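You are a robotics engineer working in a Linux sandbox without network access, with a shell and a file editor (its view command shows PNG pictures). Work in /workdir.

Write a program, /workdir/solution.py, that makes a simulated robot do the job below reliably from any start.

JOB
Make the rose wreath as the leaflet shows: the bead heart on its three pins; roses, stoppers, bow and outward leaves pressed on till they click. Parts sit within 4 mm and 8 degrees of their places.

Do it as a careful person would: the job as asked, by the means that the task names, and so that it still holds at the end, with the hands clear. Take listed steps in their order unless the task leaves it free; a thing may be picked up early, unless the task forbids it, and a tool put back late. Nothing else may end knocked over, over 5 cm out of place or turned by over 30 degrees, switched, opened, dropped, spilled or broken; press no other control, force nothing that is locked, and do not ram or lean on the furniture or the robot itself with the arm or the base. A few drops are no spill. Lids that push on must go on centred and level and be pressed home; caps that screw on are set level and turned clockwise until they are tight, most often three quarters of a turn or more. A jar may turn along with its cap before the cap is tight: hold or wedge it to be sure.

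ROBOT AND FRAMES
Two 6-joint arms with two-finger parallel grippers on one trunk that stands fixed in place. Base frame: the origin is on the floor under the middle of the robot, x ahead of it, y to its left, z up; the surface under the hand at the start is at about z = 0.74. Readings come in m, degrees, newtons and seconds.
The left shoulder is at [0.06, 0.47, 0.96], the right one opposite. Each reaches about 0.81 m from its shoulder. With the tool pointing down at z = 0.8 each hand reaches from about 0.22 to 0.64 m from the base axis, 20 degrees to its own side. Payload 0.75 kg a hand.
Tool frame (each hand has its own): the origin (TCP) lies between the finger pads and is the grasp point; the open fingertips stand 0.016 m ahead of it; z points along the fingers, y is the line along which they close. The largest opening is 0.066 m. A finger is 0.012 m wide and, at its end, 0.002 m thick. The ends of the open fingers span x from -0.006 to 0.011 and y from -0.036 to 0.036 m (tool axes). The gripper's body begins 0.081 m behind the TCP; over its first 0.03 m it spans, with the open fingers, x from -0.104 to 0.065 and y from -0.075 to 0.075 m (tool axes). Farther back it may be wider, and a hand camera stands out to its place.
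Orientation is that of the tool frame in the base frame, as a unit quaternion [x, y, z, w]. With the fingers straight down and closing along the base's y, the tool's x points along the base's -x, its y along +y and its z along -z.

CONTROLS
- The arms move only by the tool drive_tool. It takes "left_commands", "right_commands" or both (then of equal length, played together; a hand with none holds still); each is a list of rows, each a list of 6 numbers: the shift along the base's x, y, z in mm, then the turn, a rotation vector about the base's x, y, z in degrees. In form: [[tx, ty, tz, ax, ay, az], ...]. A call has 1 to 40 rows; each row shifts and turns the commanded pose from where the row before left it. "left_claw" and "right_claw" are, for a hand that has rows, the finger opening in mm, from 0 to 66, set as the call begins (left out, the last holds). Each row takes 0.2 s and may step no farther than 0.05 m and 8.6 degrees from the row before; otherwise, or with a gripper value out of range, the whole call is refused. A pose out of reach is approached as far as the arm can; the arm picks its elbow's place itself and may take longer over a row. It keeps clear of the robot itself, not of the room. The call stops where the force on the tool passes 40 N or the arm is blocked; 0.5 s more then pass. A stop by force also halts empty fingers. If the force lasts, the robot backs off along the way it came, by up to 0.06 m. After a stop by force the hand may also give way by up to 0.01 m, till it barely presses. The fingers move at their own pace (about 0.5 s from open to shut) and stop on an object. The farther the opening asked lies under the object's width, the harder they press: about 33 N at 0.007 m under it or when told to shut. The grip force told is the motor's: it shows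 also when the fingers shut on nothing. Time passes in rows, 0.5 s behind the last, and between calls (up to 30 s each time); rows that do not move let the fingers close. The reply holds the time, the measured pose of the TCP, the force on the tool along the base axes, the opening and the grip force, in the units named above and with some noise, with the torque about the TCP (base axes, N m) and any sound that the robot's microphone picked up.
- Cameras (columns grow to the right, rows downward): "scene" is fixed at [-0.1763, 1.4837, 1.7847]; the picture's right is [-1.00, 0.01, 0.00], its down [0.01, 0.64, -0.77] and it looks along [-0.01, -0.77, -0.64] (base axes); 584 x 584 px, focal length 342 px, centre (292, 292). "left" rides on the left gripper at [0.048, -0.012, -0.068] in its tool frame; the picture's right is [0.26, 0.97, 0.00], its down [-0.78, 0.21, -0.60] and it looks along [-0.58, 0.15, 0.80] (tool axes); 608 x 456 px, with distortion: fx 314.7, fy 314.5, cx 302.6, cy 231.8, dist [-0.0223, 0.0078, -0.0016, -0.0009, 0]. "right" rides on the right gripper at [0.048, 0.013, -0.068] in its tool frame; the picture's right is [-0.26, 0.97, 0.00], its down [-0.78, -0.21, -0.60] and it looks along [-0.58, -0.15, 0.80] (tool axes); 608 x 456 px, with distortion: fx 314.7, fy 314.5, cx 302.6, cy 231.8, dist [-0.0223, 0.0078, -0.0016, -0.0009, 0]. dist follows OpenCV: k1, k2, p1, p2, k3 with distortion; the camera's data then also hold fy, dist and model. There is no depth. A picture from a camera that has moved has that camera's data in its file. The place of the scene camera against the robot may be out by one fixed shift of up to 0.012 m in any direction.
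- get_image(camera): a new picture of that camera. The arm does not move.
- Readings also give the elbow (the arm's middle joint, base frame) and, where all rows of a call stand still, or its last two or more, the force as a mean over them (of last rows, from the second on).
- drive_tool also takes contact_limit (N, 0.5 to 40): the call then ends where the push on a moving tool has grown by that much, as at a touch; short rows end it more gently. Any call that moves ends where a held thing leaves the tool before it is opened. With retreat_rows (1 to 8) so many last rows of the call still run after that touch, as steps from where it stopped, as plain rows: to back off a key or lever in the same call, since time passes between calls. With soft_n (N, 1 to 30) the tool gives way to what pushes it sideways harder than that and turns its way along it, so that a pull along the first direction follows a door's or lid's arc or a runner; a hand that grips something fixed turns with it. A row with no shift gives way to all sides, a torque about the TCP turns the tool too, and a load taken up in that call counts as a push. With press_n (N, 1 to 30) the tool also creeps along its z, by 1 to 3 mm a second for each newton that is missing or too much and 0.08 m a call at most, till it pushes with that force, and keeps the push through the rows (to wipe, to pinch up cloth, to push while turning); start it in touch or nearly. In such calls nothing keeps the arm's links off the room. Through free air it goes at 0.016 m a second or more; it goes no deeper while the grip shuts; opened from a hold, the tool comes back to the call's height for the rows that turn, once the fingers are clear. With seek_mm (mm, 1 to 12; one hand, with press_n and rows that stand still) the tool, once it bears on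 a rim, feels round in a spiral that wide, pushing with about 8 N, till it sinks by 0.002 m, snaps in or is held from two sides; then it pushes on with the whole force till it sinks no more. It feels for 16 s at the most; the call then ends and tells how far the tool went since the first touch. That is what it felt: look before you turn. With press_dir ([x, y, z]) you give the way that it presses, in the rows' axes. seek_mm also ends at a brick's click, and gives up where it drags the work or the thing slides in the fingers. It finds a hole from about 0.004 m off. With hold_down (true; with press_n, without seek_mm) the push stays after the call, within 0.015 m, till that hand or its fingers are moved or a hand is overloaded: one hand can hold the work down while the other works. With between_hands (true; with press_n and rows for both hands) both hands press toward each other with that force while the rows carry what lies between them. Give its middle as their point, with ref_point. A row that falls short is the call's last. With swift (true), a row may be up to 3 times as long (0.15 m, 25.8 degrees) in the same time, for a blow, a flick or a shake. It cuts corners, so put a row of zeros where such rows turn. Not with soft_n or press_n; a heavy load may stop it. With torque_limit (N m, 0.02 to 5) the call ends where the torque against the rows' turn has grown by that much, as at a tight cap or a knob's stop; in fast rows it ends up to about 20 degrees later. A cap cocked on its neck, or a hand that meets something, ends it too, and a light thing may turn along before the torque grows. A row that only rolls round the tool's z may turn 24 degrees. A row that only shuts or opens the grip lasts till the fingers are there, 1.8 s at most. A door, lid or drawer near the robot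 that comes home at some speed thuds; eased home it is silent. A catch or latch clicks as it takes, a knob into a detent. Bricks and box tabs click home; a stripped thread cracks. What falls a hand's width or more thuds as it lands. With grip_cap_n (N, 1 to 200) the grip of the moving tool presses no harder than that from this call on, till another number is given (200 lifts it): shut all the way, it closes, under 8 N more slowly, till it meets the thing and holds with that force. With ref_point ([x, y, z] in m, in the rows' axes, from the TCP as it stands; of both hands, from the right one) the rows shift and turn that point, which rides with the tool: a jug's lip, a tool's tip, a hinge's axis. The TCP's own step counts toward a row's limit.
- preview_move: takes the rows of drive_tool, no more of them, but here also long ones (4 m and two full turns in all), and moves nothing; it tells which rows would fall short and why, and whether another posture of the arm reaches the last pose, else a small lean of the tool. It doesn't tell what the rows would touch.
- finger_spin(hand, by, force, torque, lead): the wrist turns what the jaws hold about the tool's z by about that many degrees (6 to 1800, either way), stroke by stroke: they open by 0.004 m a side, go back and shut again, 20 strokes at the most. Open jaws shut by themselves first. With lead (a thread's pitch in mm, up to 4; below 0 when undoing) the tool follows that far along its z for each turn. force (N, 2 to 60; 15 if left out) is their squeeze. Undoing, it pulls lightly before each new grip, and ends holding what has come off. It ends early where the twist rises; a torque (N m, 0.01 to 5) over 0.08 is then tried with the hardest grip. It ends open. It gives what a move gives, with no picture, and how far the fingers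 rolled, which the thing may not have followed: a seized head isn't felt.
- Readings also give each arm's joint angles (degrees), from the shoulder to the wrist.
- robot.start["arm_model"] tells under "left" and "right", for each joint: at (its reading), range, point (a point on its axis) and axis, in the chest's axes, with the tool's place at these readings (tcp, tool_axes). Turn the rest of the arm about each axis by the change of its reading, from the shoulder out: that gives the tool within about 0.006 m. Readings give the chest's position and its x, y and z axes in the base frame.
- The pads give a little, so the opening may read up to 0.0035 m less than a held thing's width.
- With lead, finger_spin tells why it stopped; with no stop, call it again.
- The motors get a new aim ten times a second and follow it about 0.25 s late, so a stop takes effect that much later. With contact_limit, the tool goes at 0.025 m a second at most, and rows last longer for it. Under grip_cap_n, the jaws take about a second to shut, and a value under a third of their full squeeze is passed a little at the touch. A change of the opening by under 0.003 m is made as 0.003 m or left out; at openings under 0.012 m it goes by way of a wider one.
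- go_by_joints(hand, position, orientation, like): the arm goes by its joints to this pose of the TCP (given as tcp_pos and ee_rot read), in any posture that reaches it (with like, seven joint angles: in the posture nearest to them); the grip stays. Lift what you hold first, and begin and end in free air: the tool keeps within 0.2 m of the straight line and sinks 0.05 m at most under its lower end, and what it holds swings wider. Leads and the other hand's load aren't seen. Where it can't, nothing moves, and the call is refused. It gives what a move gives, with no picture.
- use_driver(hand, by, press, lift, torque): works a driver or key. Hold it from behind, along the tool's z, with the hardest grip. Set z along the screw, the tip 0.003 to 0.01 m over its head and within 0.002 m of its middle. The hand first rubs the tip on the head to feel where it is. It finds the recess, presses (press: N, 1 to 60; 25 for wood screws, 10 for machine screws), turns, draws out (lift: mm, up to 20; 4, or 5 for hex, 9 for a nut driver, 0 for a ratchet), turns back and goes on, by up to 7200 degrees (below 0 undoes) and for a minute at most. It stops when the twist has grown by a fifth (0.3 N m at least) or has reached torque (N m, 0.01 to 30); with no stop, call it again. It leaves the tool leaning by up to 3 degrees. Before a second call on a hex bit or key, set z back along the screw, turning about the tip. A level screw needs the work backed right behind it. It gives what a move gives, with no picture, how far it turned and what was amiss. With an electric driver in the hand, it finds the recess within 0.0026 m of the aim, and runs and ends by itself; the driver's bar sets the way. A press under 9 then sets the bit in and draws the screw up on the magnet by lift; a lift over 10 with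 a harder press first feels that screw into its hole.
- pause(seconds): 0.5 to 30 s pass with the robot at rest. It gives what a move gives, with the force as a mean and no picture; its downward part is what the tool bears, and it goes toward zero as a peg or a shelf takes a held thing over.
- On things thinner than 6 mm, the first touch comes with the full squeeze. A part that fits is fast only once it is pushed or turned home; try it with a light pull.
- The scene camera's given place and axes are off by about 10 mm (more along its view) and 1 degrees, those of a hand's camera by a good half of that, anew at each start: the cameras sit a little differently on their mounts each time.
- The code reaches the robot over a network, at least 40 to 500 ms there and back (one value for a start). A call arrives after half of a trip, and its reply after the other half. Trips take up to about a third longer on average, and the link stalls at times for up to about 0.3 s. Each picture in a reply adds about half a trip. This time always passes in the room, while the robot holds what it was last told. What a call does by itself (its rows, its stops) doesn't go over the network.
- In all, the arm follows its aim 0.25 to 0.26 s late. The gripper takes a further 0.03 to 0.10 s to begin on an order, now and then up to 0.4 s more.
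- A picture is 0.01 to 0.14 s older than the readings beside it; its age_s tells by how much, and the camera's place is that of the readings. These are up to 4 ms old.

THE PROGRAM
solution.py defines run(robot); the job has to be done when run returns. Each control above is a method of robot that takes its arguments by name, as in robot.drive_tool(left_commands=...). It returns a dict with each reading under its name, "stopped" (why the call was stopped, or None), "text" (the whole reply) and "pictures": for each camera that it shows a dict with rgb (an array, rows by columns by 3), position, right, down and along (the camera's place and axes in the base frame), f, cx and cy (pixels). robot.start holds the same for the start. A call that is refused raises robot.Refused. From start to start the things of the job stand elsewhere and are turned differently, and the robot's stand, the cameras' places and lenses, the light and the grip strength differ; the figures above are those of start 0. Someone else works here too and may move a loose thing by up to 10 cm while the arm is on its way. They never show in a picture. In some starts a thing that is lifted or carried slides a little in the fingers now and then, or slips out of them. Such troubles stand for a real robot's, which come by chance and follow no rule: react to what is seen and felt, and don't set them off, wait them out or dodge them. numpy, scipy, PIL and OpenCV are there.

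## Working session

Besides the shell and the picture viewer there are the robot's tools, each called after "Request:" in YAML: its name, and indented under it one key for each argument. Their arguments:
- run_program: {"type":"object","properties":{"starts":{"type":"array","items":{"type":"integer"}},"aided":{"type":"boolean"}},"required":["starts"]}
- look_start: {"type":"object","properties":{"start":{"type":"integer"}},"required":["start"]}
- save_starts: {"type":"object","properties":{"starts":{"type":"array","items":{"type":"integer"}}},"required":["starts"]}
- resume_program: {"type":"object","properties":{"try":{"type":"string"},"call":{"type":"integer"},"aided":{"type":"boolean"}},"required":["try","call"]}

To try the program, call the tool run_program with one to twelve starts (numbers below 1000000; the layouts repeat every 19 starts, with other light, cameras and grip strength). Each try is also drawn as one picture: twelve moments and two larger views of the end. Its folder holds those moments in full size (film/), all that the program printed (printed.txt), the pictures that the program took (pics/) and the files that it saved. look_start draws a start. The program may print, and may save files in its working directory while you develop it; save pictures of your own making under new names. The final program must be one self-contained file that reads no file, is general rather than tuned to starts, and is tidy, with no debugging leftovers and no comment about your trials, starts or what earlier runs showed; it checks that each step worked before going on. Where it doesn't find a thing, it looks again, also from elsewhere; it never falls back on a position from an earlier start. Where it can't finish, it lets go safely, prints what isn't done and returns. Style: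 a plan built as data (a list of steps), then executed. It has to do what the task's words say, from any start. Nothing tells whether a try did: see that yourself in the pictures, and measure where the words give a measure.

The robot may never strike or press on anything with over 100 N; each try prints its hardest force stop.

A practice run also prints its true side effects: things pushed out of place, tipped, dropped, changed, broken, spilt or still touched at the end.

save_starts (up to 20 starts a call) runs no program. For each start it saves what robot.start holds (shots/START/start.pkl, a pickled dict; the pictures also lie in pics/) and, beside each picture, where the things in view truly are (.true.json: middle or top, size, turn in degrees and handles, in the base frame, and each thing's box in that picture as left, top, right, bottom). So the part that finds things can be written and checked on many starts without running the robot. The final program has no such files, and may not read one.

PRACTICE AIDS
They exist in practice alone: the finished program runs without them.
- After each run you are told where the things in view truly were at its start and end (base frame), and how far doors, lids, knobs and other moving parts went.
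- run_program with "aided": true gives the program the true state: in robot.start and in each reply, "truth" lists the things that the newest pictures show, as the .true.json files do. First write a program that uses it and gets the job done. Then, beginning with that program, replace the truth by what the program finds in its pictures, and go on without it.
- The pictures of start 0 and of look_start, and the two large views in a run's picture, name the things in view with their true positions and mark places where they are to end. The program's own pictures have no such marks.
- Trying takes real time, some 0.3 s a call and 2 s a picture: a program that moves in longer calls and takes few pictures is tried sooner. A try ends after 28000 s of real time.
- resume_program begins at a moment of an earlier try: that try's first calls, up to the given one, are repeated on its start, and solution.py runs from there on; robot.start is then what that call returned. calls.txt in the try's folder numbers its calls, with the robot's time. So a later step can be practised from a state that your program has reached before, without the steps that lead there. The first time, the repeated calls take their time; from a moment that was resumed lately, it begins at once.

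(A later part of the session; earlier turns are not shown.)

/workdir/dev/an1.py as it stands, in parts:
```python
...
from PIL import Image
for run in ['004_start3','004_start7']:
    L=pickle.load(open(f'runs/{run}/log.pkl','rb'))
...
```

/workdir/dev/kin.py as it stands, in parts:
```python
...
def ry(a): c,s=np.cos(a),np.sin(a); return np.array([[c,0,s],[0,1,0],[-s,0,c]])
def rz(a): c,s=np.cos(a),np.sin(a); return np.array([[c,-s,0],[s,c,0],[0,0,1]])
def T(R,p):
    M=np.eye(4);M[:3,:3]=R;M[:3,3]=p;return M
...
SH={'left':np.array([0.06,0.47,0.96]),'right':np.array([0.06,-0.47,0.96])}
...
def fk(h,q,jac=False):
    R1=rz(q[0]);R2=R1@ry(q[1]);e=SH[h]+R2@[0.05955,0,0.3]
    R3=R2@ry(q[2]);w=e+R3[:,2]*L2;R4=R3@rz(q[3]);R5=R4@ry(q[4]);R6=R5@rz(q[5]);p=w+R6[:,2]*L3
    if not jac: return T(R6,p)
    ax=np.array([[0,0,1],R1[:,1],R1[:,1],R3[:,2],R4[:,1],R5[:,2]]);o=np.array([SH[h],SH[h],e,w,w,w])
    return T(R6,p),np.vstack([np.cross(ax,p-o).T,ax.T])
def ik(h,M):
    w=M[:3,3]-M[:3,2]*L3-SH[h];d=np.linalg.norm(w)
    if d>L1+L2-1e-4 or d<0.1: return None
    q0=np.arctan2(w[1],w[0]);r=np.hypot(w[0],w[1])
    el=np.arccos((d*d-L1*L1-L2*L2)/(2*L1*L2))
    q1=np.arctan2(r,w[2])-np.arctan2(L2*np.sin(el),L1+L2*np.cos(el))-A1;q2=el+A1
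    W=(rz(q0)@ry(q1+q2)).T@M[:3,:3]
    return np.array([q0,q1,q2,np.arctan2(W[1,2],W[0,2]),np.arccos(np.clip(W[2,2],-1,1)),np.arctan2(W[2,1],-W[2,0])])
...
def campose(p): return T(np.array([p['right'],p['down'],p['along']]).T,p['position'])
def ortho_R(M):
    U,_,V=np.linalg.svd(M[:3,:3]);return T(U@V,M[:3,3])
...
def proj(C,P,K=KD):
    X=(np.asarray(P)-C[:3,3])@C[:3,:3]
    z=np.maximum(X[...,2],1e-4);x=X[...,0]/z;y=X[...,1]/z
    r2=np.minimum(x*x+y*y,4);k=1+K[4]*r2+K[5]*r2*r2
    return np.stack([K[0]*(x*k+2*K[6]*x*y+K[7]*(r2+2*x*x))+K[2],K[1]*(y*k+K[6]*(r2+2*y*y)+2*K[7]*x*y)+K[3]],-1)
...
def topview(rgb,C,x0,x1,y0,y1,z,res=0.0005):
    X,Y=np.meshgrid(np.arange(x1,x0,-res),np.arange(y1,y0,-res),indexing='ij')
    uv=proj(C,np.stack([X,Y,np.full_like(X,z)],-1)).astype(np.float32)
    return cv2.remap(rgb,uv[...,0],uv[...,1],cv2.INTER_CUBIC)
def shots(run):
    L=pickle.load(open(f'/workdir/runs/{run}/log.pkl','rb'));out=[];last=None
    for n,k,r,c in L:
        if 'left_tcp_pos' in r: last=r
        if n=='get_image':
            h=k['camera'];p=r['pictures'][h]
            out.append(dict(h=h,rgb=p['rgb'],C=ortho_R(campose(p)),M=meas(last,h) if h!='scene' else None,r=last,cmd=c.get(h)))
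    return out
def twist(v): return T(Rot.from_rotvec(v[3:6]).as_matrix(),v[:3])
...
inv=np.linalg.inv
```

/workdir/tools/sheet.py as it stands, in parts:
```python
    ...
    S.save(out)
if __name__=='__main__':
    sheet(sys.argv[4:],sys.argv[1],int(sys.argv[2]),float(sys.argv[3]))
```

View /workdir/view/a.png

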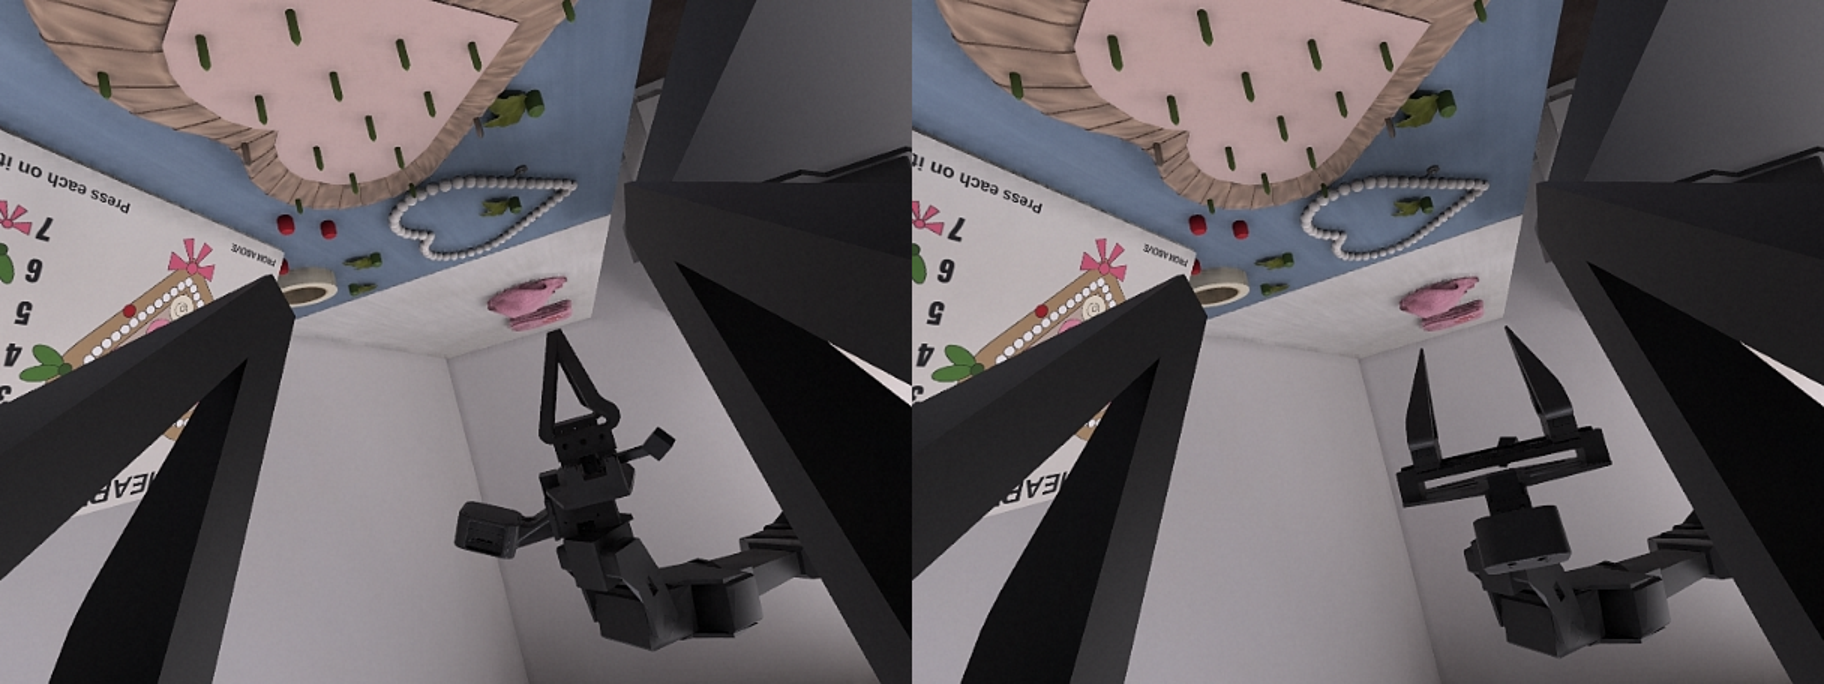

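View /workdir/view/b.png

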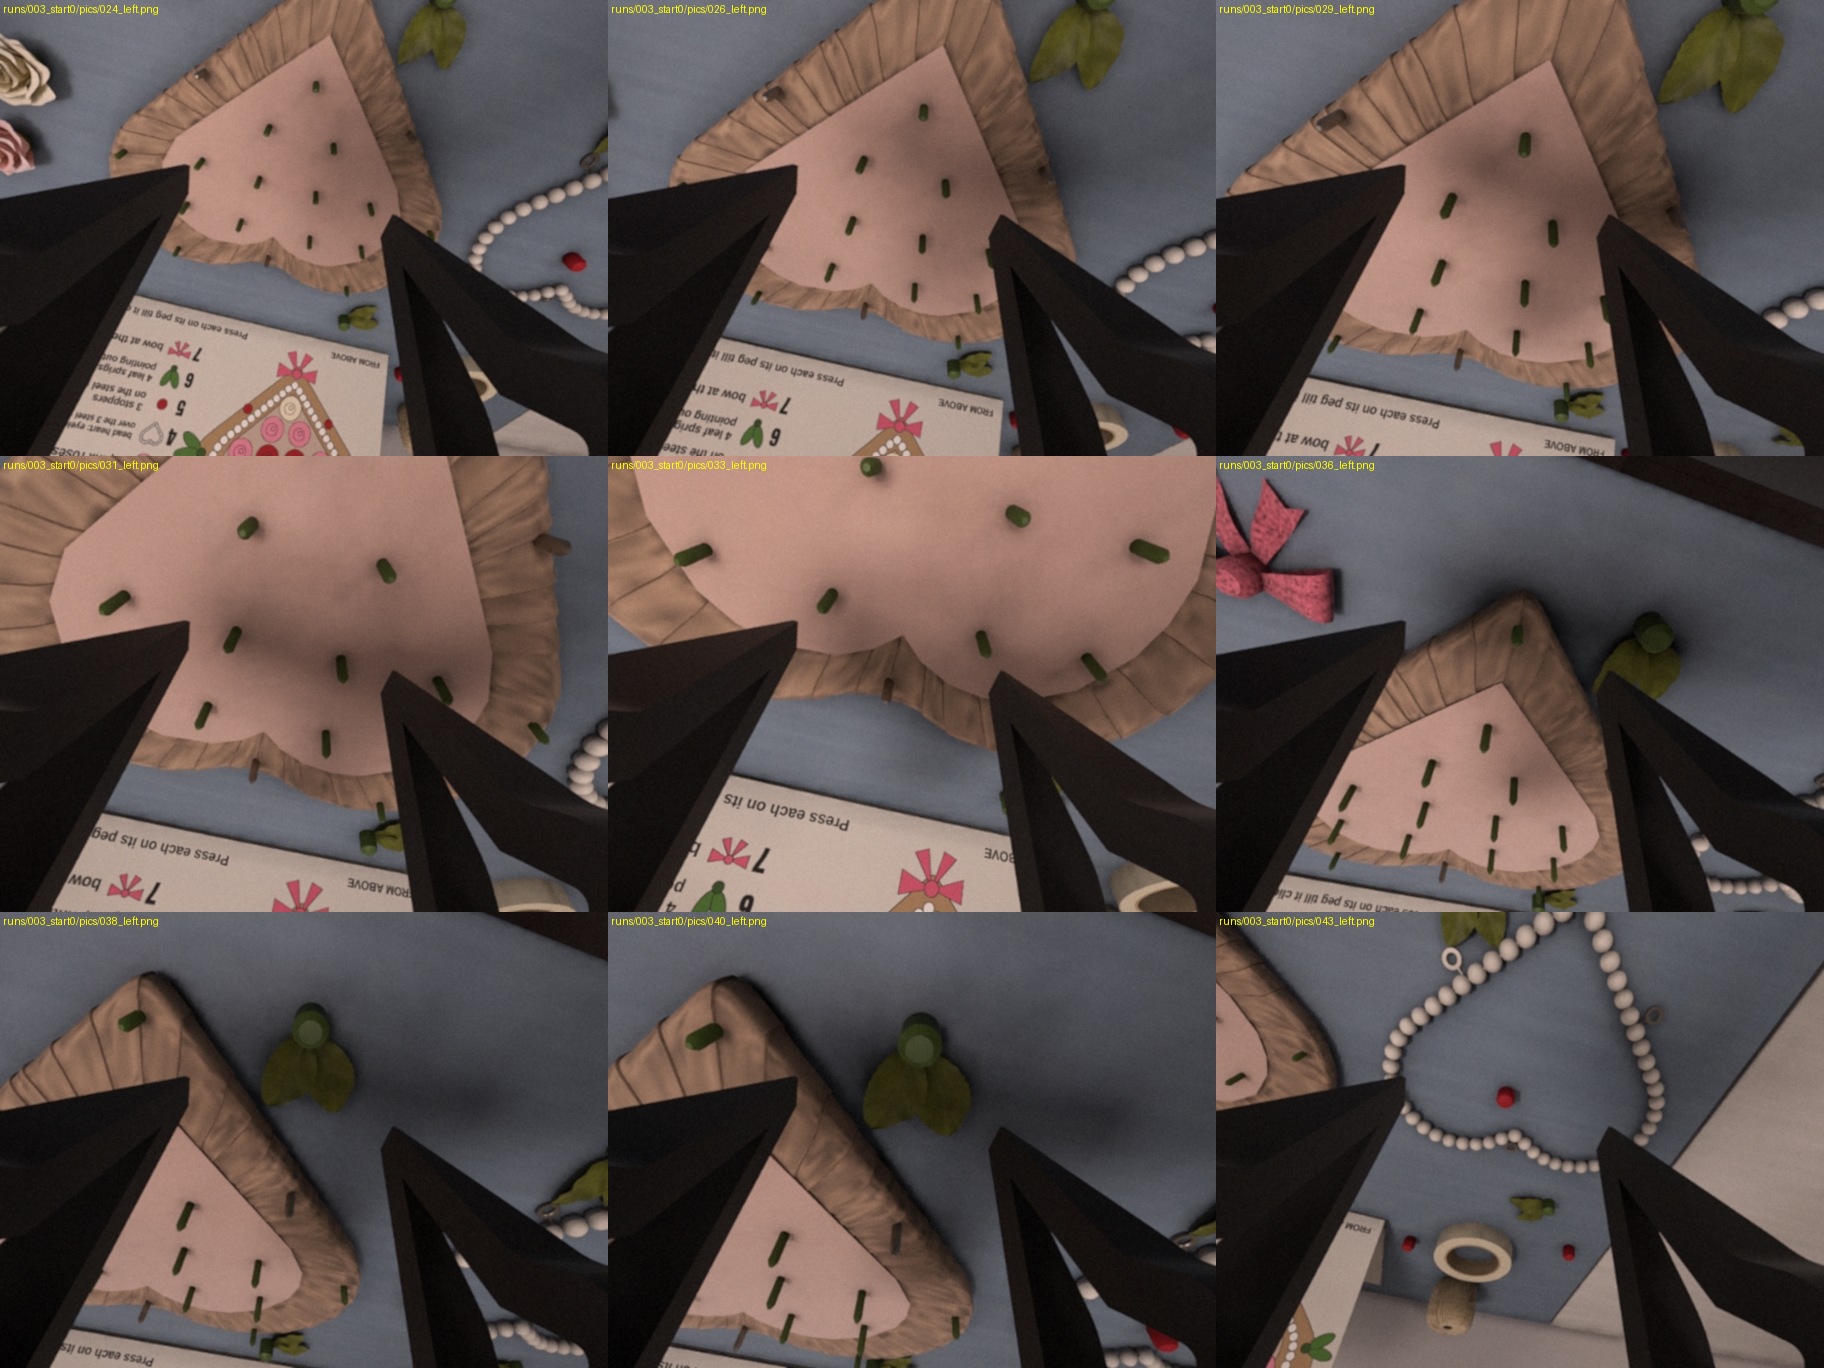

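```bash
cd /workdir; rm view/*.png; python3 - <<'E'
import sys; sys.path.insert(0,'dev')
from kin import *
from PIL import Image
d=pickle.load(open('shots/7/start.pkl','rb'))
p=d['pictures']['left']
a=topview(p['rgb'],campose(p),0.22,0.57,-0.11,0.25,0.766)
S=shots('004_start3')
b=cv2.resize(S[-1]['rgb'][:140,30:350],None,fx=2.25,fy=2.25,interpolation=cv2.INTER_CUBIC)
c=cv2.resize(S[-1]['rgb'][30:200,150:470],None,fx=2.25,fy=2.25,interpolation=cv2.INTER_CUBIC)
r=np.vstack([b,c]); r=cv2.resize(r,(720,700))
Image.fromarray(np.hstack([a[:700,:720],r])).save('view/a.png')
E
```

```text
(no output)
```

View /workdir/view/a.png

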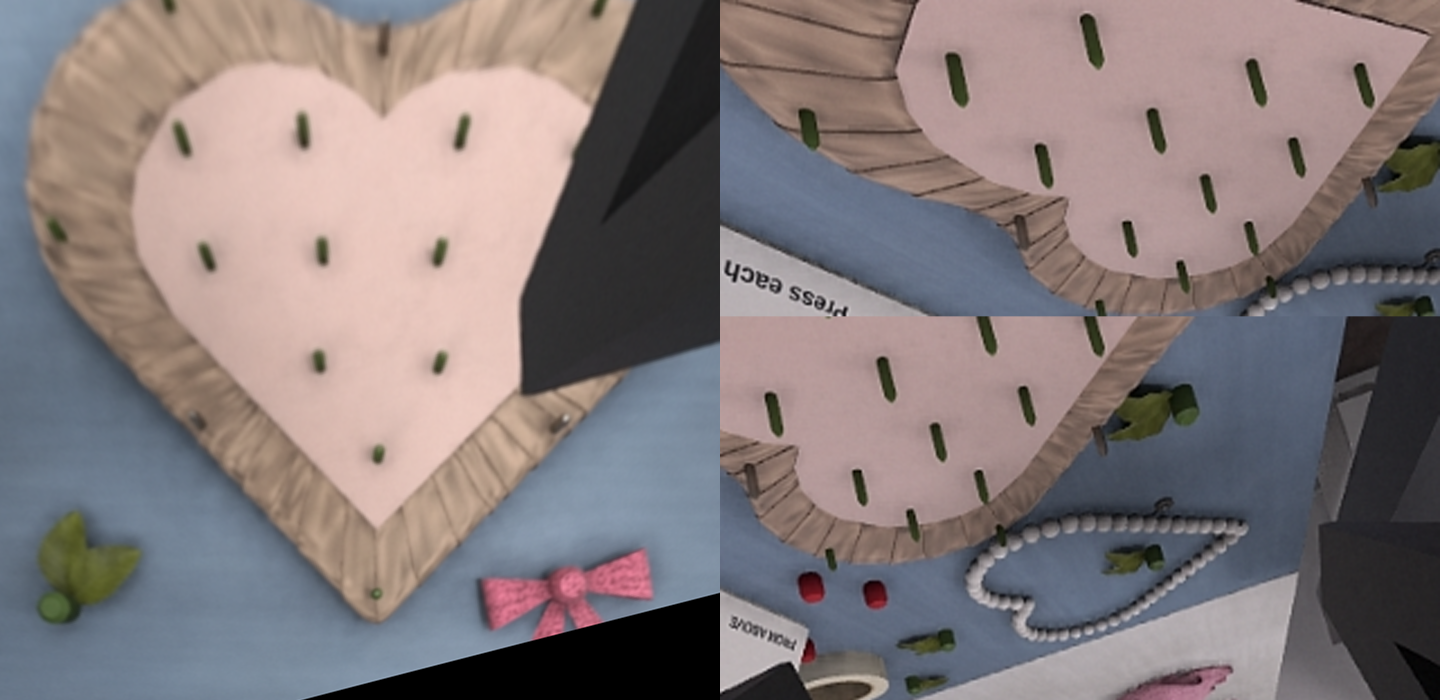

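```bash
cd /workdir; cat > dev/ba1.py <<'E'
import sys; sys.path.insert(0,'dev')
from kin import *
from scipy.optimize import least_squares
from scipy.sparse import lil_matrix
P=np.array([[.087,.098],[.088,.039],[.088,-.039],[.087,-.098],[.031,.087],[.031,.029],[.031,-.029],[.031,-.087],[-.022,.03],[-.022,-.03],[-.068,0],[-.137,0],[.04,.158],[.04,-.158],[.145,.104],[.145,-.104]])
P=np.c_[P*0.97,np.full(16,0.775)]+[0.392,0.07,0]
def blobs(rgb):
    f=cv2.GaussianBlur(rgb.astype(np.float32),(0,0),0.8)
    r=f[...,0]
    bg=cv2.morphologyEx(r,cv2.MORPH_CLOSE,cv2.getStructuringElement(cv2.MORPH_ELLIPSE,(23,23)))
    m=(r<0.6*bg)&(bg>50)
    n,lab,st,cen=cv2.connectedComponentsWithStats(m.astype(np.uint8))
    out=[]
    for i in range(1,n):
        x,y,w,h,a=st[i]
        if a<15 or a>900 or max(w,h)>60 or x<2 or y<2 or x+w>605 or y+h>453: continue
        mm=lab[y:y+h,x:x+w]==i;c=f[y:y+h,x:x+w][mm].mean(0)
        if c[1]<0.9*c[0] or c[2]>0.85*c[1]: continue
        if a<0.6*cv2.minAreaRect(np.argwhere(mm).astype(np.float32))[1][0]*cv2.minAreaRect(np.argwhere(mm).astype(np.float32))[1][1]: continue
        out.append(cen[i])
    return np.array(out).reshape(-1,2)
def match(C,B,P):
    uv=proj(C,P);best=(0,None)
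    for i in range(len(P)):
        for b in B:
            if np.linalg.norm(b-uv[i])>70: continue
            d=np.linalg.norm((uv+b-uv[i])[:,None]-B[None],axis=2).min(1)
            s=np.exp(-(d/9)**2).sum()
            if s>best[0]: best=(s,b-uv[i])
    if best[1] is None: return None
    sh=best[1];v=np.zeros(6)
    for thr in [12,7,4]:
        u=proj(C@twist(v),P)+sh;D=np.linalg.norm(u[:,None]-B[None],axis=2);ok=np.where(D.min(1)<thr)[0];j=D.argmin(1)[ok]
        if len(ok)<6: return None
        v=least_squares(lambda v:np.r_[(proj(C@twist(v),P[ok])-B[j]).ravel(),v/[.01,.01,.01,.05,.05,.05]],v,loss='soft_l1').x;sh=0
    return C@twist(v),ok,B[j]
if __name__=='__main__':
    S=[dict(s,run=r) for r in ['004_start3','004_start7'] for s in shots(r)]
    for s in S: s['B']=blobs(s['rgb'])
    for it in range(2):
        V=[]
        for s in S:
            m=match(s['C'],s['B'],P) if len(s['B']) else None
            if m: V.append((s,)+m)
        print(len(V),len(S))
        for k in range(15):
            for j in range(len(P)):
                obs=[(v[1],v[3][list(v[2]).index(j)]) for v in V if j in v[2]]
                if len(obs)<3: continue
                P[j]=least_squares(lambda p:np.concatenate([proj(C,p)-u for C,u in obs]),P[j],loss='soft_l1',f_scale=0.5,max_nfev=4).x
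            V=[(s,C@twist(least_squares(lambda v:(proj(C@twist(v),P[ok])-u).ravel(),np.zeros(6),loss='soft_l1',f_scale=0.5,max_nfev=4).x),ok,u) for s,C,ok,u in V]
        e=np.concatenate([np.linalg.norm(proj(C,P[ok])-u,axis=1) for s,C,ok,u in V]);print(np.median(e),e.mean())
    print((P-[0.392,0.07,0.74])*1000,[sum(j in v[2] for v in V) for j in range(16)])
    pickle.dump((P,[({k:x for k,x in s.items() if k!='rgb'},[id(t) for t in S].index(id(s)),C,ok,u) for s,C,ok,u in V]),open('dev/ba1.pkl','wb'))
E
time python3 dev/ba1.py
```

```text
198 264
0.12438345929805011 0.24209213639293087
209 264
0.13688224175296151 0.20492465859881653
[[  80.5265   95.5491   35.5046]
 [  84.8182   37.8565   35.595 ]
 [  85.0449  -37.6979   35.792 ]
 [  80.9222  -95.4225   36.1602]
 [  27.0403   83.9088   35.3114]
 [  30.408    28.3843   35.3356]
 [  30.5724  -28.3472   35.4035]
 [  27.5293  -84.0951   35.7325]
 [ -21.0268   29.3425   35.1734]
 [ -20.826   -29.5371   35.2158]
 [ -65.0676   -0.1995   35.1814]
 [-133.4481   -0.2024   30.5261]
 [  39.9859  157.3226   31.9057]
 [  40.6428 -157.3905   32.1496]
 [ 146.2017  102.87     31.5635]
 [ 146.4714 -102.3195   32.2361]] [184, 177, 172, 169, 102, 178, 185, 165, 96, 176, 107, 45, 49, 86, 148, 122]
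real	0m26.606s
user	0m26.064s
sys	0m0.660s
```

```bash
cd /workdir; cat > dev/an2.py <<'E'
import sys; sys.path.insert(0,'dev')
from kin import *
from scipy.optimize import least_squares
P,V=pickle.load(open('dev/ba1.pkl','rb'))
for run in ['004_start3','004_start7']:
  for h in SH:
    W=[v for v in V if v[0]['run']==run and v[0]['h']==h and len(v[3])>=8]
    X0=inv(W[0][0]['M'])@W[0][0]['C']
    Ms=[v[0]['C']@inv(X0) for v in W];Q=np.array([ik(h,M) for M in Ms])
    X0=np.mean([inv(v[0]['M'])@v[0]['C'] for v in W],0);X0=ortho_R(X0)
    Ms=[v[0]['C']@inv(X0) for v in W];Q=np.array([ik(h,M) for M in Ms])
    E=np.array([np.r_[(v[2]@inv(X0))[:3,3]-M[:3,3],Rot.from_matrix(v[2][:3,:3]@v[0]['C'][:3,:3].T).as_rotvec()] for v,M in zip(W,Ms)])
    print(run,h,len(W),'raw mean',E[:,:3].mean(0)*1e3,np.degrees(E[:,3:].mean(0)),'sd',E[:,:3].std(0)*1e3,np.degrees(E[:,3:].std(0)))
    def grav(q):
        M,J=fk(h,q,True)
        e=SH[h]+rz(q[0])@ry(q[1])@[0.06,0,0.3];w=M[:3,3]-M[:3,2]*L3
        o=np.array([SH[h],SH[h],e,w,w,w]);ax=J[3:].T;t=np.zeros(6)
        for pt,m,k in [((e+SH[h])/2,0.8,2),((e+w)/2,0.75,3),(w+M[:3,2]*0.09,0.7,6)]:
            t[:k]+=(ax[:k]*np.cross(pt-o[:k],[0,0,-9.8*m])).sum(1)
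        return t
    G=np.array([grav(q) for q in Q])
    TAU=np.array([fk(h,q,True)[1].T@np.r_[v[0]['r'][h+'_ft_force'],v[0]['r'][h+'_wrist_torque']] for q,v in zip(Q,W)])
    for mode in range(4):
        def res(p):
            out=[]
            for q,v,g,ta in zip(Q,W,G,TAU):
                dq=p[6:12]+(p[18:24]*g if mode>=1 else 0)+(p[24:30]*ta if mode>=2 else 0)+(p[30:36]*(q-Q.mean(0)) if mode>=3 else 0)
                M=twist(p[12:18])@fk(h,q+dq);Mt=v[2]@inv(X0@twist(p[:6]))
                out.append(np.r_[(Mt[:3,3]-M[:3,3])*1e3,np.degrees(Rot.from_matrix(Mt[:3,:3]@M[:3,:3].T).as_rotvec())*3])
            return np.r_[np.ravel(out),p[:3]/0.01,p[3:6]/0.01,p[6:12]/0.1,p[12:15]/0.003,p[15:18]/0.003,p[18:]/0.1]
        s=least_squares(res,np.zeros(36),loss='soft_l1');r=s.fun[:6*len(W)].reshape(-1,6);p=s.x
        print('  mode',mode,'sd',(r.std(0)/[1,1,1,3,3,3]).round(2),'X',(p[:3]*1e3).round(1),np.degrees(p[3:6]).round(1),'off',np.degrees(p[6:12]).round(1),'g',np.degrees(p[18:24]).round(2),'tau',np.degrees(p[24:30]).round(2),p[30:36].round(3))
    if run.endswith('3') and h=='left':
        for v,x,q,ta in zip(W,r,Q,TAU): 
            J=fk(h,q,True)[1]
            print(v[1],len(v[3]),(x/[1,1,1,3,3,3]).round(2),np.degrees(np.linalg.solve(J,np.r_[x[:3]/1e3,np.radians(x[3:]/3)])).round(2),ta.round(1))
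E
time python3 dev/an2.py
```

```text
004_start3 left 35 raw mean [ 6.6076 -3.2525  8.6001] [ 0.1978 -1.8306 -3.2317] sd [1.4593 1.7859 1.472 ] [0.2221 0.2664 0.1015]
  mode 0 sd [1.2  1.56 0.96 0.14 0.08 0.06] X [-2.8  3.7 -1.8] [-0.1 -0.1 -0. ] off [ 0.2  1.  -1.7  1.  -0.2  3.1] g [0. 0. 0. 0. 0. 0.] tau [0. 0. 0. 0. 0. 0.] [0. 0. 0. 0. 0. 0.]
  mode 1 sd [1.14 1.27 0.6  0.18 0.15 0.05] X [-2.6  4.7 -3.9] [-0.2 -0.   0. ] off [ 0.1 -0.7  3.9  0.9 -0.2  3. ] g [-0.    0.14 -1.59  0.69 -1.3   0.  ] tau [0. 0. 0. 0. 0. 0.] [0. 0. 0. 0. 0. 0.]
  mode 2 sd [1.1  1.24 0.61 0.17 0.16 0.06] X [-2.6  4.5 -3.8] [-0.2 -0.1  0. ] off [ 0.1 -0.7  3.8  0.9 -0.1  3. ] g [ 0.    0.15 -1.58  0.83 -1.26 -0.  ] tau [-0.04  0.01 -0.    0.05 -0.06  0.66] [0. 0. 0. 0. 0. 0.]
  mode 3 sd [0.24 0.22 0.26 0.09 0.12 0.08] X [-4.1  0.9  2.1] [-0.2 -0.1 -0. ] off [ 0.1 -3.4  0.8  1.   0.3  2.9] g [-0.    0.64 -0.93 -0.49  2.88 -0.  ] tau [ 0.02  0.02 -0.   -0.03  0.01  0.33] [ 0.024 -0.008  0.049 -0.008  0.044 -0.001]
1 12 [ 0.39  0.2   0.49  0.11 -0.13 -0.11] [-0.03 -0.02 -0.07  0.19  0.07  0.02] [ 0.3  0.3  1.4  0.   0.9 -0.1]
7 9 [-0.11 -0.08  0.05  0.1   0.04 -0.04] [-0.04  0.03 -0.09  0.12  0.13 -0.1 ] [ 0.1  0.3 -1.1 -0.1 -0.8 -0. ]
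8 9 [-0.12 -0.17  0.17  0.08  0.02 -0.02] [-0.05  0.01 -0.08  0.13  0.11 -0.13] [-0.  -0.6 -0.8 -0.1 -0.3 -0. ]
9 9 [-0.03 -0.26  0.18  0.08 -0.05  0.01] [-0.08  0.   -0.06  0.2   0.03 -0.22] [-0.3 -0.1 -0.1 -0.1  0.1 -0. ]
10 10 [-0.02 -0.27  0.23  0.07 -0.06 -0.  ] [-0.07 -0.01 -0.05  0.2   0.02 -0.2 ] [-0.2 -1.  -0.7 -0.2 -0.1 -0. ]
13 11 [-0.03  0.38  0.08  0.03 -0.    0.05] [ 0.02 -0.05  0.05  0.02  0.02 -0.04] [-0.   0.2 -1.4  0.1 -0.9  0. ]
16 11 [-0.48 -0.24 -0.13  0.08  0.03  0.28] [-0.1   0.03 -0.04  0.11  0.06 -0.43] [-0.4  0.6 -0.3 -0.1 -0.5 -0. ]
17 13 [-0.16 -0.42 -0.31  0.23  0.15 -0.04] [-0.03  0.19 -0.26 -0.15  0.32  0.19] [ 0.1 -0.3 -1.2  0.2 -0.6  0. ]
22 10 [-0.15  0.29 -0.42 -0.06 -0.32  0.11] [-0.1  -0.15  0.33  0.25 -0.44 -0.32] [ 0.2 -0.  -1.6  0.1 -1.1  0. ]
25 12 [-0.01 -0.24 -0.    0.15  0.03  0.17] [-0.05  0.12 -0.21  0.07  0.22 -0.24] [-0.  -0.2  0.   0.   0.1  0.1]
27 13 [-0.48 -0.08 -0.54  0.02 -0.23  0.17] [-0.15 -0.05  0.21  0.28 -0.25 -0.44] [ 0.3 -0.1 -1.1  0.1 -0.8 -0.1]
28 12 [ 0.31  0.03  0.43  0.05 -0.06 -0.08] [-0.    0.01 -0.1   0.08  0.09  0.04] [-0.2  0.9  0.3 -0.  -0.1 -0. ]
33 12 [ 0.87 -0.54  0.42  0.21  0.32 -0.15] [ 0.15  0.3  -0.62 -0.38  0.59  0.57] [ 0.3  0.  -1.3  0.2 -0.8  0. ]
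37 10 [ 0.2   0.24  0.33  0.17 -0.24 -0.17] [-0.08 -0.06  0.03  0.33 -0.02 -0.05] [-0.2  0.1 -1.3 -0.  -0.9  0.1]
44 10 [ 0.15  0.2  -0.06 -0.04 -0.04 -0.02] [ 0.03 -0.03  0.08 -0.02 -0.1   0.06] [-0.4  0.1  1.2 -0.2  0.8 -0.1]
45 10 [-0.11  0.14  0.01 -0.07  0.05 -0.01] [ 0.04 -0.04  0.08 -0.12 -0.05  0.1 ] [-0.2 -0.  -0.4 -0.1 -0.2 -0.1]
46 10 [ 0.08  0.12  0.03 -0.09  0.03 -0.  ] [ 0.05 -0.03  0.06 -0.12 -0.08  0.11] [-0.2 -0.2 -0.9 -0.1 -0.5 -0.1]
47 10 [ 0.    0.15  0.3  -0.05  0.1  -0.05] [ 0.06 -0.03 -0.02 -0.17  0.08  0.2 ] [ 0.3 -0.3 -1.1  0.  -0.7 -0.1]
48 10 [-0.24  0.14  0.2  -0.09 -0.05 -0.02] [-0.   -0.11  0.17 -0.03 -0.15  0.04] [-0.  -0.  -1.5 -0.  -1.  -0. ]
49 10 [ 0.01 -0.19  0.23  0.04 -0.02 -0.05] [-0.03  0.01 -0.07  0.05  0.08 -0.01] [-0.1  0.1 -1.3 -0.1 -0.9 -0.1]
50 10 [-0.1   0.06  0.1  -0.09 -0.11 -0.05] [-0.01 -0.1   0.17  0.01 -0.2   0.04] [ 0.2  0.6  0.3  0.  -0.  -0. ]
51 10 [-0.2   0.1  -0.61 -0.04 -0.08 -0.03] [-0.02 -0.02  0.18  0.03 -0.24 -0.  ] [-0.3  0.5  0.8 -0.1  0.4  0. ]
52 10 [-0.13  0.39 -0.12 -0.09 -0.02 -0.04] [ 0.04 -0.09  0.2  -0.09 -0.18  0.14] [0.2 0.6 1.4 0.1 0.7 0. ]
53 10 [ 0.05  0.24  0.1  -0.03  0.07 -0.03] [ 0.06 -0.02  0.01 -0.11  0.04  0.14] [0.  0.4 1.4 0.  0.8 0. ]
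54 10 [-0.09 -0.14  0.09 -0.    0.05 -0.01] [-0.    0.02 -0.05 -0.05  0.07  0.03] [0.1 0.2 1.1 0.  0.7 0. ]
55 10 [ 0.08  0.07  0.06 -0.06  0.05 -0.01] [ 0.04 -0.01  0.01 -0.11 -0.01  0.1 ] [0.2 0.1 1.5 0.1 1.  0. ]
56 10 [ 0.12 -0.21 -0.06 -0.03  0.04  0.02] [ 0.01  0.05 -0.07 -0.06  0.02  0.01] [0.1 0.6 1.3 0.1 0.7 0.1]
57 10 [ 0.22 -0.08 -0.19 -0.06  0.13  0.  ] [ 0.07  0.07 -0.09 -0.19  0.05  0.15] [-0.1  0.2  1.  -0.   0.6  0. ]
58 10 [-0.17 -0.13 -0.17 -0.04  0.08  0.02] [ 0.01  0.03 -0.01 -0.1   0.01  0.03] [0.3 0.5 1.8 0.1 1.1 0.1]
59 9 [ 0.06 -0.07 -0.15 -0.04  0.1   0.01] [ 0.04  0.05 -0.05 -0.14  0.04  0.08] [0.3 0.5 1.6 0.1 0.9 0. ]
60 9 [ 0.31  0.08 -0.09 -0.11  0.16  0.  ] [ 0.11  0.04 -0.06 -0.27  0.03  0.23] [ 0.  -0.5 -0.8 -0.  -0.4 -0. ]
61 9 [ 0.12  0.26 -0.31 -0.11  0.1   0.01] [ 0.09 -0.    0.08 -0.21 -0.09  0.18] [-0.1 -0.2 -1.1 -0.  -0.6 -0. ]
62 10 [-0.22  0.24 -0.17 -0.1  -0.05  0.02] [ 0.01 -0.1   0.23 -0.03 -0.24  0.01] [-0.2  0.1 -1.3 -0.1 -0.9 -0. ]
63 10 [ 0.08 -0.03 -0.16 -0.08  0.02 -0.01] [ 0.03  0.    0.04 -0.09 -0.08  0.08] [-0.1 -0.4 -1.6 -0.1 -0.9 -0. ]
64 10 [-0.02  0.06  0.2  -0.1  -0.01 -0.01] [ 0.03 -0.07  0.09 -0.09 -0.1   0.09] [-0.   0.2 -1.1 -0.  -0.8 -0. ]
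004_start3 right 52 raw mean [ 6.4769  5.3044 14.3915] [ 3.4773  1.4493 -4.424 ] sd [4.1168 3.5169 2.5822] [0.5429 0.4195 0.457 ]
  mode 0 sd [1.75 2.08 1.75 0.41 0.25 0.08] X [3.7 7.1 1.8] [ 0.  -0.1 -0. ] off [-0.9  0.6 -1.3  3.  -1.7  2.5] g [0. 0. 0. 0. 0. 0.] tau [0. 0. 0. 0. 0. 0.] [0. 0. 0. 0. 0. 0.]
  mode 1 sd [1.6  1.88 1.37 0.41 0.27 0.13] X [ 2.8  8.7 -0.3] [-0.  -0.3 -0.2] off [-0.8  0.4  4.3  3.2 -1.2  2.5] g [ 0.    0.06 -1.97  0.26 -1.52  0.  ] tau [0. 0. 0. 0. 0. 0.] [0. 0. 0. 0. 0. 0.]
  mode 2 sd [1.59 1.87 1.34 0.42 0.27 0.13] X [ 2.8  8.9 -0.4] [ 0.  -0.3 -0.2] off [-0.8  0.3  4.1  3.2 -1.2  2.5] g [ 0.    0.07 -1.91  0.24 -1.64 -0.  ] tau [-0.02  0.06 -0.05 -0.11  0.05  0.36] [0. 0. 0. 0. 0. 0.]
  mode 3 sd [0.58 0.83 0.39 0.41 0.27 0.22] X [1.2 2.2 6. ] [-0.2  0.1  0.1] off [-0.8 -2.3  0.9  2.7 -1.2  2.8] g [-0.    0.41 -0.84 -0.83  2.59 -0.  ] tau [ 0.05  0.    0.   -0.27 -0.01 -0.18] [ 0.04   0.019  0.046 -0.013  0.038 -0.002]
004_start7 left 40 raw mean [15.4729  4.343   2.0324] [-0.7699  4.4961  2.4416] sd [2.6786 1.98   1.6262] [0.5302 0.2557 0.3487]
  mode 0 sd [1.55 1.89 1.25 0.16 0.1  0.05] X [-2.2  3.5  5.8] [ 0.4 -0.1 -0. ] off [ 2.   0.2 -0.9 -3.9  2.6  0.9] g [0. 0. 0. 0. 0. 0.] tau [0. 0. 0. 0. 0. 0.] [0. 0. 0. 0. 0. 0.]
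  mode 1 sd [1.33 1.48 0.59 0.2  0.19 0.08] X [-2.2  4.4  3.8] [0.2 0.  0. ] off [ 1.9 -0.9  5.9 -4.3  3.1  1. ] g [-0.    0.14 -2.16  1.42 -1.51  0.  ] tau [0. 0. 0. 0. 0. 0.] [0. 0. 0. 0. 0. 0.]
  mode 2 sd [1.31 1.43 0.59 0.2  0.19 0.08] X [-2.3  4.1  3.9] [0.2 0.  0. ] off [ 1.9 -1.   5.6 -4.2  3.1  0.9] g [ 0.    0.16 -2.11  1.16 -1.52  0.  ] tau [-0.02  0.04 -0.03  0.12  0.01  0.04] [0. 0. 0. 0. 0. 0.]
  mode 3 sd [0.43 0.46 0.23 0.15 0.12 0.12] X [-3.7 -0.4 11.5] [ 0.2 -0.  -0. ] off [ 1.9 -3.   2.2 -4.1  3.   0.8] g [-0.    0.41 -0.98  0.3   3.3   0.  ] tau [-0.03  0.03 -0.01  0.04  0.    0.24] [ 0.03   0.017  0.046 -0.003  0.044  0.005]
004_start7 right 60 raw mean [ 9.018  -7.7546 14.7722] [0.3701 1.6643 0.2634] sd [2.1328 1.9003 2.3375] [0.3559 0.4083 0.1683]
  mode 0 sd [1.84 1.79 1.8  0.13 0.19 0.05] X [ 3.2  6.1 -2.5] [-0.5  0.4  0.3] off [-0.7  0.6 -0.7  1.4  1.3 -1.1] g [0. 0. 0. 0. 0. 0.] tau [0. 0. 0. 0. 0. 0.] [0. 0. 0. 0. 0. 0.]
  mode 1 sd [1.66 1.41 1.35 0.18 0.24 0.08] X [ 2.3  8.1 -5.3] [-0.5  0.2  0.2] off [-0.7 -0.2  5.4  1.5  1.7 -1.2] g [-0.    0.13 -2.1   0.01 -1.94  0.  ] tau [0. 0. 0. 0. 0. 0.] [0. 0. 0. 0. 0. 0.]
  mode 2 sd [1.64 1.35 1.33 0.18 0.24 0.09] X [ 2.4  8.3 -5.4] [-0.5  0.2  0.1] off [-0.7 -0.   4.9  1.5  1.7 -1.2] g [ 0.    0.13 -2.   -0.08 -2.14  0.  ] tau [-0.08  0.03 -0.02 -0.3  -0.03  0.07] [0. 0. 0. 0. 0. 0.]
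  mode 3 sd [0.51 0.43 0.33 0.11 0.22 0.22] X [ 1.2  3.2 -0.5] [-0.6  0.6  0.3] off [-0.6 -3.   1.2  1.4  1.6 -0.9] g [ 0.    0.54 -0.91  0.33  3.02 -0.  ] tau [ 0.    0.01 -0.   -0.25 -0.02 -0.89] [ 0.032  0.013  0.051  0.005  0.047 -0.001]
real	0m45.008s
user	0m53.895s
sys	0m0.068s
```

```bash
cd /workdir; cat > dev/an2.py <<'E'
import sys; sys.path.insert(0,'dev')
from kin import *
from scipy.optimize import least_squares
P,V=pickle.load(open('dev/ba1.pkl','rb'))
c0=P.mean(0)
for run in ['004_start3','004_start7']:
  for h in SH:
    W=[v for v in V if v[0]['run']==run and v[0]['h']==h and len(v[3])>=8]
    X0=np.mean([inv(v[0]['M'])@v[0]['C'] for v in W],0);X0=ortho_R(X0)
    Ms=[v[0]['C']@inv(X0) for v in W];Q=np.array([ik(h,M) for M in Ms])
    def grav(q):
        M,J=fk(h,q,True)
        e=SH[h]+rz(q[0])@ry(q[1])@[0.06,0,0.3];w=M[:3,3]-M[:3,2]*L3
        o=np.array([SH[h],SH[h],e,w,w,w]);ax=J[3:].T;t=np.zeros(6)
        for pt,m,k in [((e+SH[h])/2,0.8,2),((e+w)/2,0.75,3),(w+M[:3,2]*0.09,0.7,6)]:
            t[:k]+=(ax[:k]*np.cross(pt-o[:k],[0,0,-9.8*m])).sum(1)
        return t
    G=np.array([grav(q) for q in Q])
    print(run,h)
    for mode in range(2):
        def res(p):
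            out=[]
            for q,v,g in zip(Q,W,G):
                dq=p[6:12]+(p[18:24]*g if mode>=1 else 0)
                C=v[2].copy();C[:3,3]=c0+(C[:3,3]-c0)*(1+p[24])
                M=twist(p[12:18])@fk(h,q+dq);Mt=C@inv(X0@twist(p[:6]))
                out.append(np.r_[(Mt[:3,3]-M[:3,3])*1e3,np.degrees(Rot.from_matrix(Mt[:3,:3]@M[:3,:3].T).as_rotvec())*3])
            return np.r_[np.ravel(out),p[:3]/0.01,p[3:6]/0.01,p[6:12]/0.1,p[12:15]/0.003,p[15:18]/0.003,p[18:]/0.1]
        s=least_squares(res,np.zeros(25),loss='soft_l1');r=s.fun[:6*len(W)].reshape(-1,6);p=s.x
        print('  mode',mode,'sd',(r.std(0)/[1,1,1,3,3,3]).round(2),'X',(p[:3]*1e3).round(1),np.degrees(p[3:6]).round(1),'off',np.degrees(p[6:12]).round(1),'g',np.degrees(p[18:24]).round(2),'scale',p[24].round(4),(p[12:15]*1e3).round(1),np.degrees(p[15:18]).round(2))
    if run.endswith('3') and h=='right':
        for v,x,q,g in list(zip(W,r,Q,G))[:36]: 
            J=fk(h,q,True)[1]
            print(v[1],len(v[3]),(x/[1,1,1,3,3,3]).round(1),np.degrees(np.linalg.solve(J,np.r_[x[:3]/1e3,np.radians(x[3:]/3)])).round(1),g[3:5].round(2),np.degrees(q).round())
E
time python3 dev/an2.py
```

```text
004_start3 left
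  mode 0 sd [0.19 0.22 0.36 0.1  0.09 0.03] X [-4.2  1.9  3.7] [-0.4 -0.1 -0. ] off [ 0.1 -0.2  0.1  1.  -0.6  2.9] g [0. 0. 0. 0. 0. 0.] scale -0.0438 [ 3.4 -0.2  0.3] [ 0.04  0.14 -0.07]
  mode 1 sd [0.21 0.19 0.34 0.09 0.09 0.03] X [-4.1  2.4  3. ] [-0.4 -0.1 -0. ] off [ 0.1 -0.3  0.7  1.  -0.5  2.9] g [ 0.    0.01 -0.21 -0.24 -0.41  0.  ] scale -0.0423 [ 3.6 -0.3 -0.5] [ 0.04  0.13 -0.07]
004_start3 right
  mode 0 sd [0.53 0.62 0.39 0.41 0.25 0.06] X [1.  4.3 5.5] [-0.1 -0.1 -0. ] off [-0.8 -0.1 -0.3  2.9 -2.   2.7] g [0. 0. 0. 0. 0. 0.] scale -0.0494 [ 0.3 -1.2  2.1] [-0.04  0.16  0.  ]
  mode 1 sd [0.49 0.63 0.36 0.41 0.24 0.07] X [1.  4.9 4.9] [-0.1 -0.1 -0.1] off [-0.8  0.3 -0.1  3.  -1.9  2.6] g [-0.   -0.03 -0.14  0.05 -0.72  0.  ] scale -0.0483 [-0.2 -1.3  2.2] [-0.02  0.15 -0.01]
66 11 [ 0.   0.  -0.2 -0.  -0.1 -0. ] [ 0.  -0.   0.1 -0.1 -0.2  0.1] [-0.05  0.11] [ 49.  40.  70.   6.  60. -20.]
69 10 [ 0.2 -0.  -0.1  0.   0.1 -0. ] [-0.1  0.1 -0.1  0.1  0.1 -0. ] [-0.07  0.13] [ 57.  40.  71.   9.  56. -28.]
70 10 [-0.9  0.4 -0.  -0.1 -0.1 -0.2] [ 0.1 -0.1  0.2 -0.2 -0.1  0.3] [-0.   -0.05] [ 51.  52.  40.   0.  93. -17.]
72 14 [-0.2 -0.   0.2  0.1  0.1 -0. ] [-0.  -0.  -0.   0.2  0.1 -0. ] [-0.03  0.01] [ 60.  31.  67.   3.  80. -24.]
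73 13 [-0.3 -0.1  0.2  0.   0.  -0.1] [ 0.  -0.   0.   0.   0.   0.1] [-0.03  0.02] [ 60.  31.  68.   3.  79. -24.]
74 13 [-0.3 -0.1 -0.2  0.1  0.1 -0. ] [-0.  -0.1  0.2  0.1 -0.1 -0. ] [-0.03  0.03] [ 60.  31.  69.   3.  77. -24.]
75 12 [ 0.2  0.1  0.3  0.   0.2 -0. ] [-0.1  0.1 -0.2  0.2  0.2 -0.1] [-0.03  0.03] [ 60.  31.  71.   3.  75. -24.]
76 8 [ 0.   0.2  0.1 -0.1  0.3 -0.1] [-0.1  0.3 -0.5  0.2  0.5  0. ] [-0.05  0.05] [ 61.  48.  49.   5.  79. -36.]
77 8 [-0.3 -0.1 -0.2  0.  -0.2 -0. ] [ 0.1 -0.1  0.2 -0.1 -0.3  0.1] [-0.11  0.07] [ 54.  32.  87.  15.  54. -54.]
78 12 [ 0.7 -0.7 -0.   0.2  0.1 -0. ] [-0.2 -0.2  0.3  0.2 -0.3 -0.2] [0.04 0.03] [60. 35. 58. -3. 84. 46.]
82 10 [ 0.2  0.1  0.5 -0.1  0.3  0. ] [-0.1  0.1 -0.4  0.2  0.5 -0.1] [-0.09  0.2 ] [ 52.  28.  76.  11.  57. -24.]
83 13 [-0.1 -0.2 -0.3  0.1  0.2 -0.1] [-0.1 -0.   0.1  0.2 -0.1  0.1] [-0.    0.04] [61. 45. 50.  0. 82.  8.]
84 13 [-0.1 -0.1 -0.1  0.1  0.1 -0.1] [-0.1 -0.1  0.1  0.2 -0.1  0. ] [-0.    0.05] [61. 45. 51.  0. 79.  8.]
85 12 [-0.8  0.6  0.2 -0.3 -0.1 -0.1] [ 0.2  0.3 -0.6 -0.3  0.5  0.4] [-0.    0.05] [61. 46. 52.  0. 77.  8.]
86 11 [ 0.1 -0.1 -0.3  0.   0.1 -0.1] [-0.1  0.  -0.   0.1  0.   0. ] [-0.    0.05] [61. 46. 53.  0. 76.  9.]
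87 8 [-0.  -0.4 -0.   0.1  0.2 -0.1] [-0.1 -0.   0.1  0.2  0.  -0. ] [-0.09  0.11] [ 58.  45.  55.   9.  69. -32.]
88 12 [ 0.2 -0.7 -0.3  0.1  0.1 -0. ] [-0.1 -0.2  0.4  0.2 -0.3 -0.1] [0.11 0.15] [ 68.  46.  50. -11.  70.  38.]
91 11 [-0.2 -0.1 -0.4  0.1 -0.1 -0.1] [ 0.  -0.2  0.4 -0.  -0.3  0.1] [ 0.01 -0.08] [ 54.  48.  52.  -1.  87. -21.]
92 13 [ 0.3 -0.2  0.3  0.   0.2 -0. ] [-0.1  0.1 -0.2  0.3  0.2 -0.1] [0.05 0.16] [60. 39. 60. -5. 65. 19.]
93 8 [ 0.2 -0.4  0.2  0.1  0.1  0. ] [-0.1 -0.1  0.1  0.2 -0.1 -0.2] [-0.07  0.07] [ 58.  32.  85.   8.  56. -37.]
94 13 [ 0.3  0.3  0.4 -0.1  0.2 -0. ] [-0.1  0.2 -0.5  0.2  0.4 -0.1] [-0.01 -0.02] [ 57.  36.  62.   1.  85. -40.]
95 12 [ 0.7 -0.3  0.3  0.1  0.4  0.1] [-0.2  0.2 -0.3  0.3  0.3 -0.3] [-0.01 -0.02] [ 57.  36.  62.   1.  83. -40.]
96 11 [-0.5  0.1  0.1 -0.1  0.  -0.1] [ 0.1  0.  -0.1 -0.   0.1  0.1] [-0.01 -0.01] [ 57.  37.  64.   1.  81. -40.]
97 10 [ 0.3 -0.3  0.2  0.   0.2 -0. ] [-0.1  0.  -0.1  0.2  0.2 -0.2] [-0.01 -0.01] [ 57.  37.  65.   1.  79. -40.]
98 9 [-2.9  4.2  1.8 -2.9 -1.3 -0.2] [ 1.4  2.2 -4.7 -2.8  4.3  2.3] [-0.02  0.04] [ 62.  48.  55.   2.  74. -15.]
99 11 [-0.1 -0.4  0.1  0.   0.1  0. ] [-0.1 -0.1  0.1  0.2  0.  -0.2] [-0.05  0.22] [ 59.  29.  88.   9.  41. -17.]
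100 12 [ 0.1 -0.2  0.  -0.   0.1  0. ] [-0.   0.  -0.   0.   0.1 -0.1] [-0.14  0.17] [ 51.  29.  84.  19.  48. -42.]
103 16 [ 0.1  0.2  0.7 -0.1  0.1 -0. ] [-0.   0.1 -0.4  0.   0.4 -0. ] [0.   0.02] [61. 29. 73. -0. 77. 15.]
104 12 [-0.2 -0.  -0.3 -0.  -0.1 -0. ] [ 0.  -0.   0.1 -0.1 -0.1  0.1] [-0.16  0.15] [ 51.  35.  81.  22.  47. -52.]
108 8 [-0.3  0.4 -0.7  0.1 -0.3 -0. ] [ 0.1 -0.1  0.3 -0.2 -0.5  0.1] [-0.09  0.16] [ 46.  44.  68.  11.  52. -31.]
109 10 [-0.1  0.  -0.2 -0.1 -0.2  0.1] [ 0.1 -0.   0.1 -0.2 -0.1  0.1] [-0.01  0.14] [52. 36. 75.  1. 55. -1.]
110 11 [ 0.  -0.3 -0.2  0.  -0.   0.1] [-0.  -0.   0.1  0.  -0.1 -0.1] [-0.01  0.15] [52. 35. 75.  1. 56. -1.]
111 11 [-0.2  0.2  0.1 -0.1 -0.1  0. ] [ 0.1  0.  -0.  -0.1  0.   0.1] [-0.01  0.15] [52. 36. 74.  1. 56. -1.]
112 11 [-0.   0.1  0.4 -0.1  0.   0. ] [ 0.   0.  -0.1 -0.1  0.2  0. ] [-0.01  0.15] [52. 36. 74.  1. 56. -1.]
113 11 [-0.1 -0.1  0.1 -0.1 -0.   0.1] [ 0.   0.  -0.1 -0.1  0.1 -0. ] [-0.01  0.15] [52. 36. 73.  1. 57. -1.]
114 10 [-0.1  0.1  0.  -0.1 -0.1  0. ] [ 0.   0.  -0.  -0.1  0.1  0. ] [-0.01  0.15] [53. 37. 72.  1. 57. -0.]
004_start7 left
  mode 0 sd [0.23 0.4  0.38 0.13 0.12 0.05] X [-3.7  1.3 12.1] [ 0.2 -0.1 -0. ] off [ 1.7 -0.6  0.2 -4.   2.6  0.7] g [0. 0. 0. 0. 0. 0.] scale -0.0449 [12.7  1.3  0.1] [-0.03  0.22 -0.08]
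  mode 1 sd [0.26 0.33 0.3  0.13 0.11 0.05] X [-3.5  1.7 11.3] [ 0.1 -0.  -0. ] off [ 1.7 -0.9  1.5 -4.1  2.7  0.7] g [-0.    0.04 -0.43  0.23 -0.22  0.  ] scale -0.0422 [13.5  1.1 -1.1] [-0.03  0.18 -0.08]
004_start7 right
  mode 0 sd [0.26 0.33 0.34 0.12 0.19 0.05] X [ 1.1  4.7 -0.3] [-0.6  0.4  0.3] off [-0.5  0.3 -0.2  1.5  1.2 -1. ] g [0. 0. 0. 0. 0. 0.] scale -0.0477 [13.9 -3.9  3. ] [-0.14 -0.05  0.08]
  mode 1 sd [0.28 0.31 0.32 0.1  0.19 0.05] X [ 1.   5.6 -1.5] [-0.5  0.4  0.3] off [-0.6  0.2  0.5  1.5  1.3 -1. ] g [ 0.    0.01 -0.28 -0.71 -1.    0.  ] scale -0.0458 [12.5 -4.1  1.7] [-0.15 -0.01  0.08]
real	0m16.016s
user	0m19.276s
sys	0m0.096s
```

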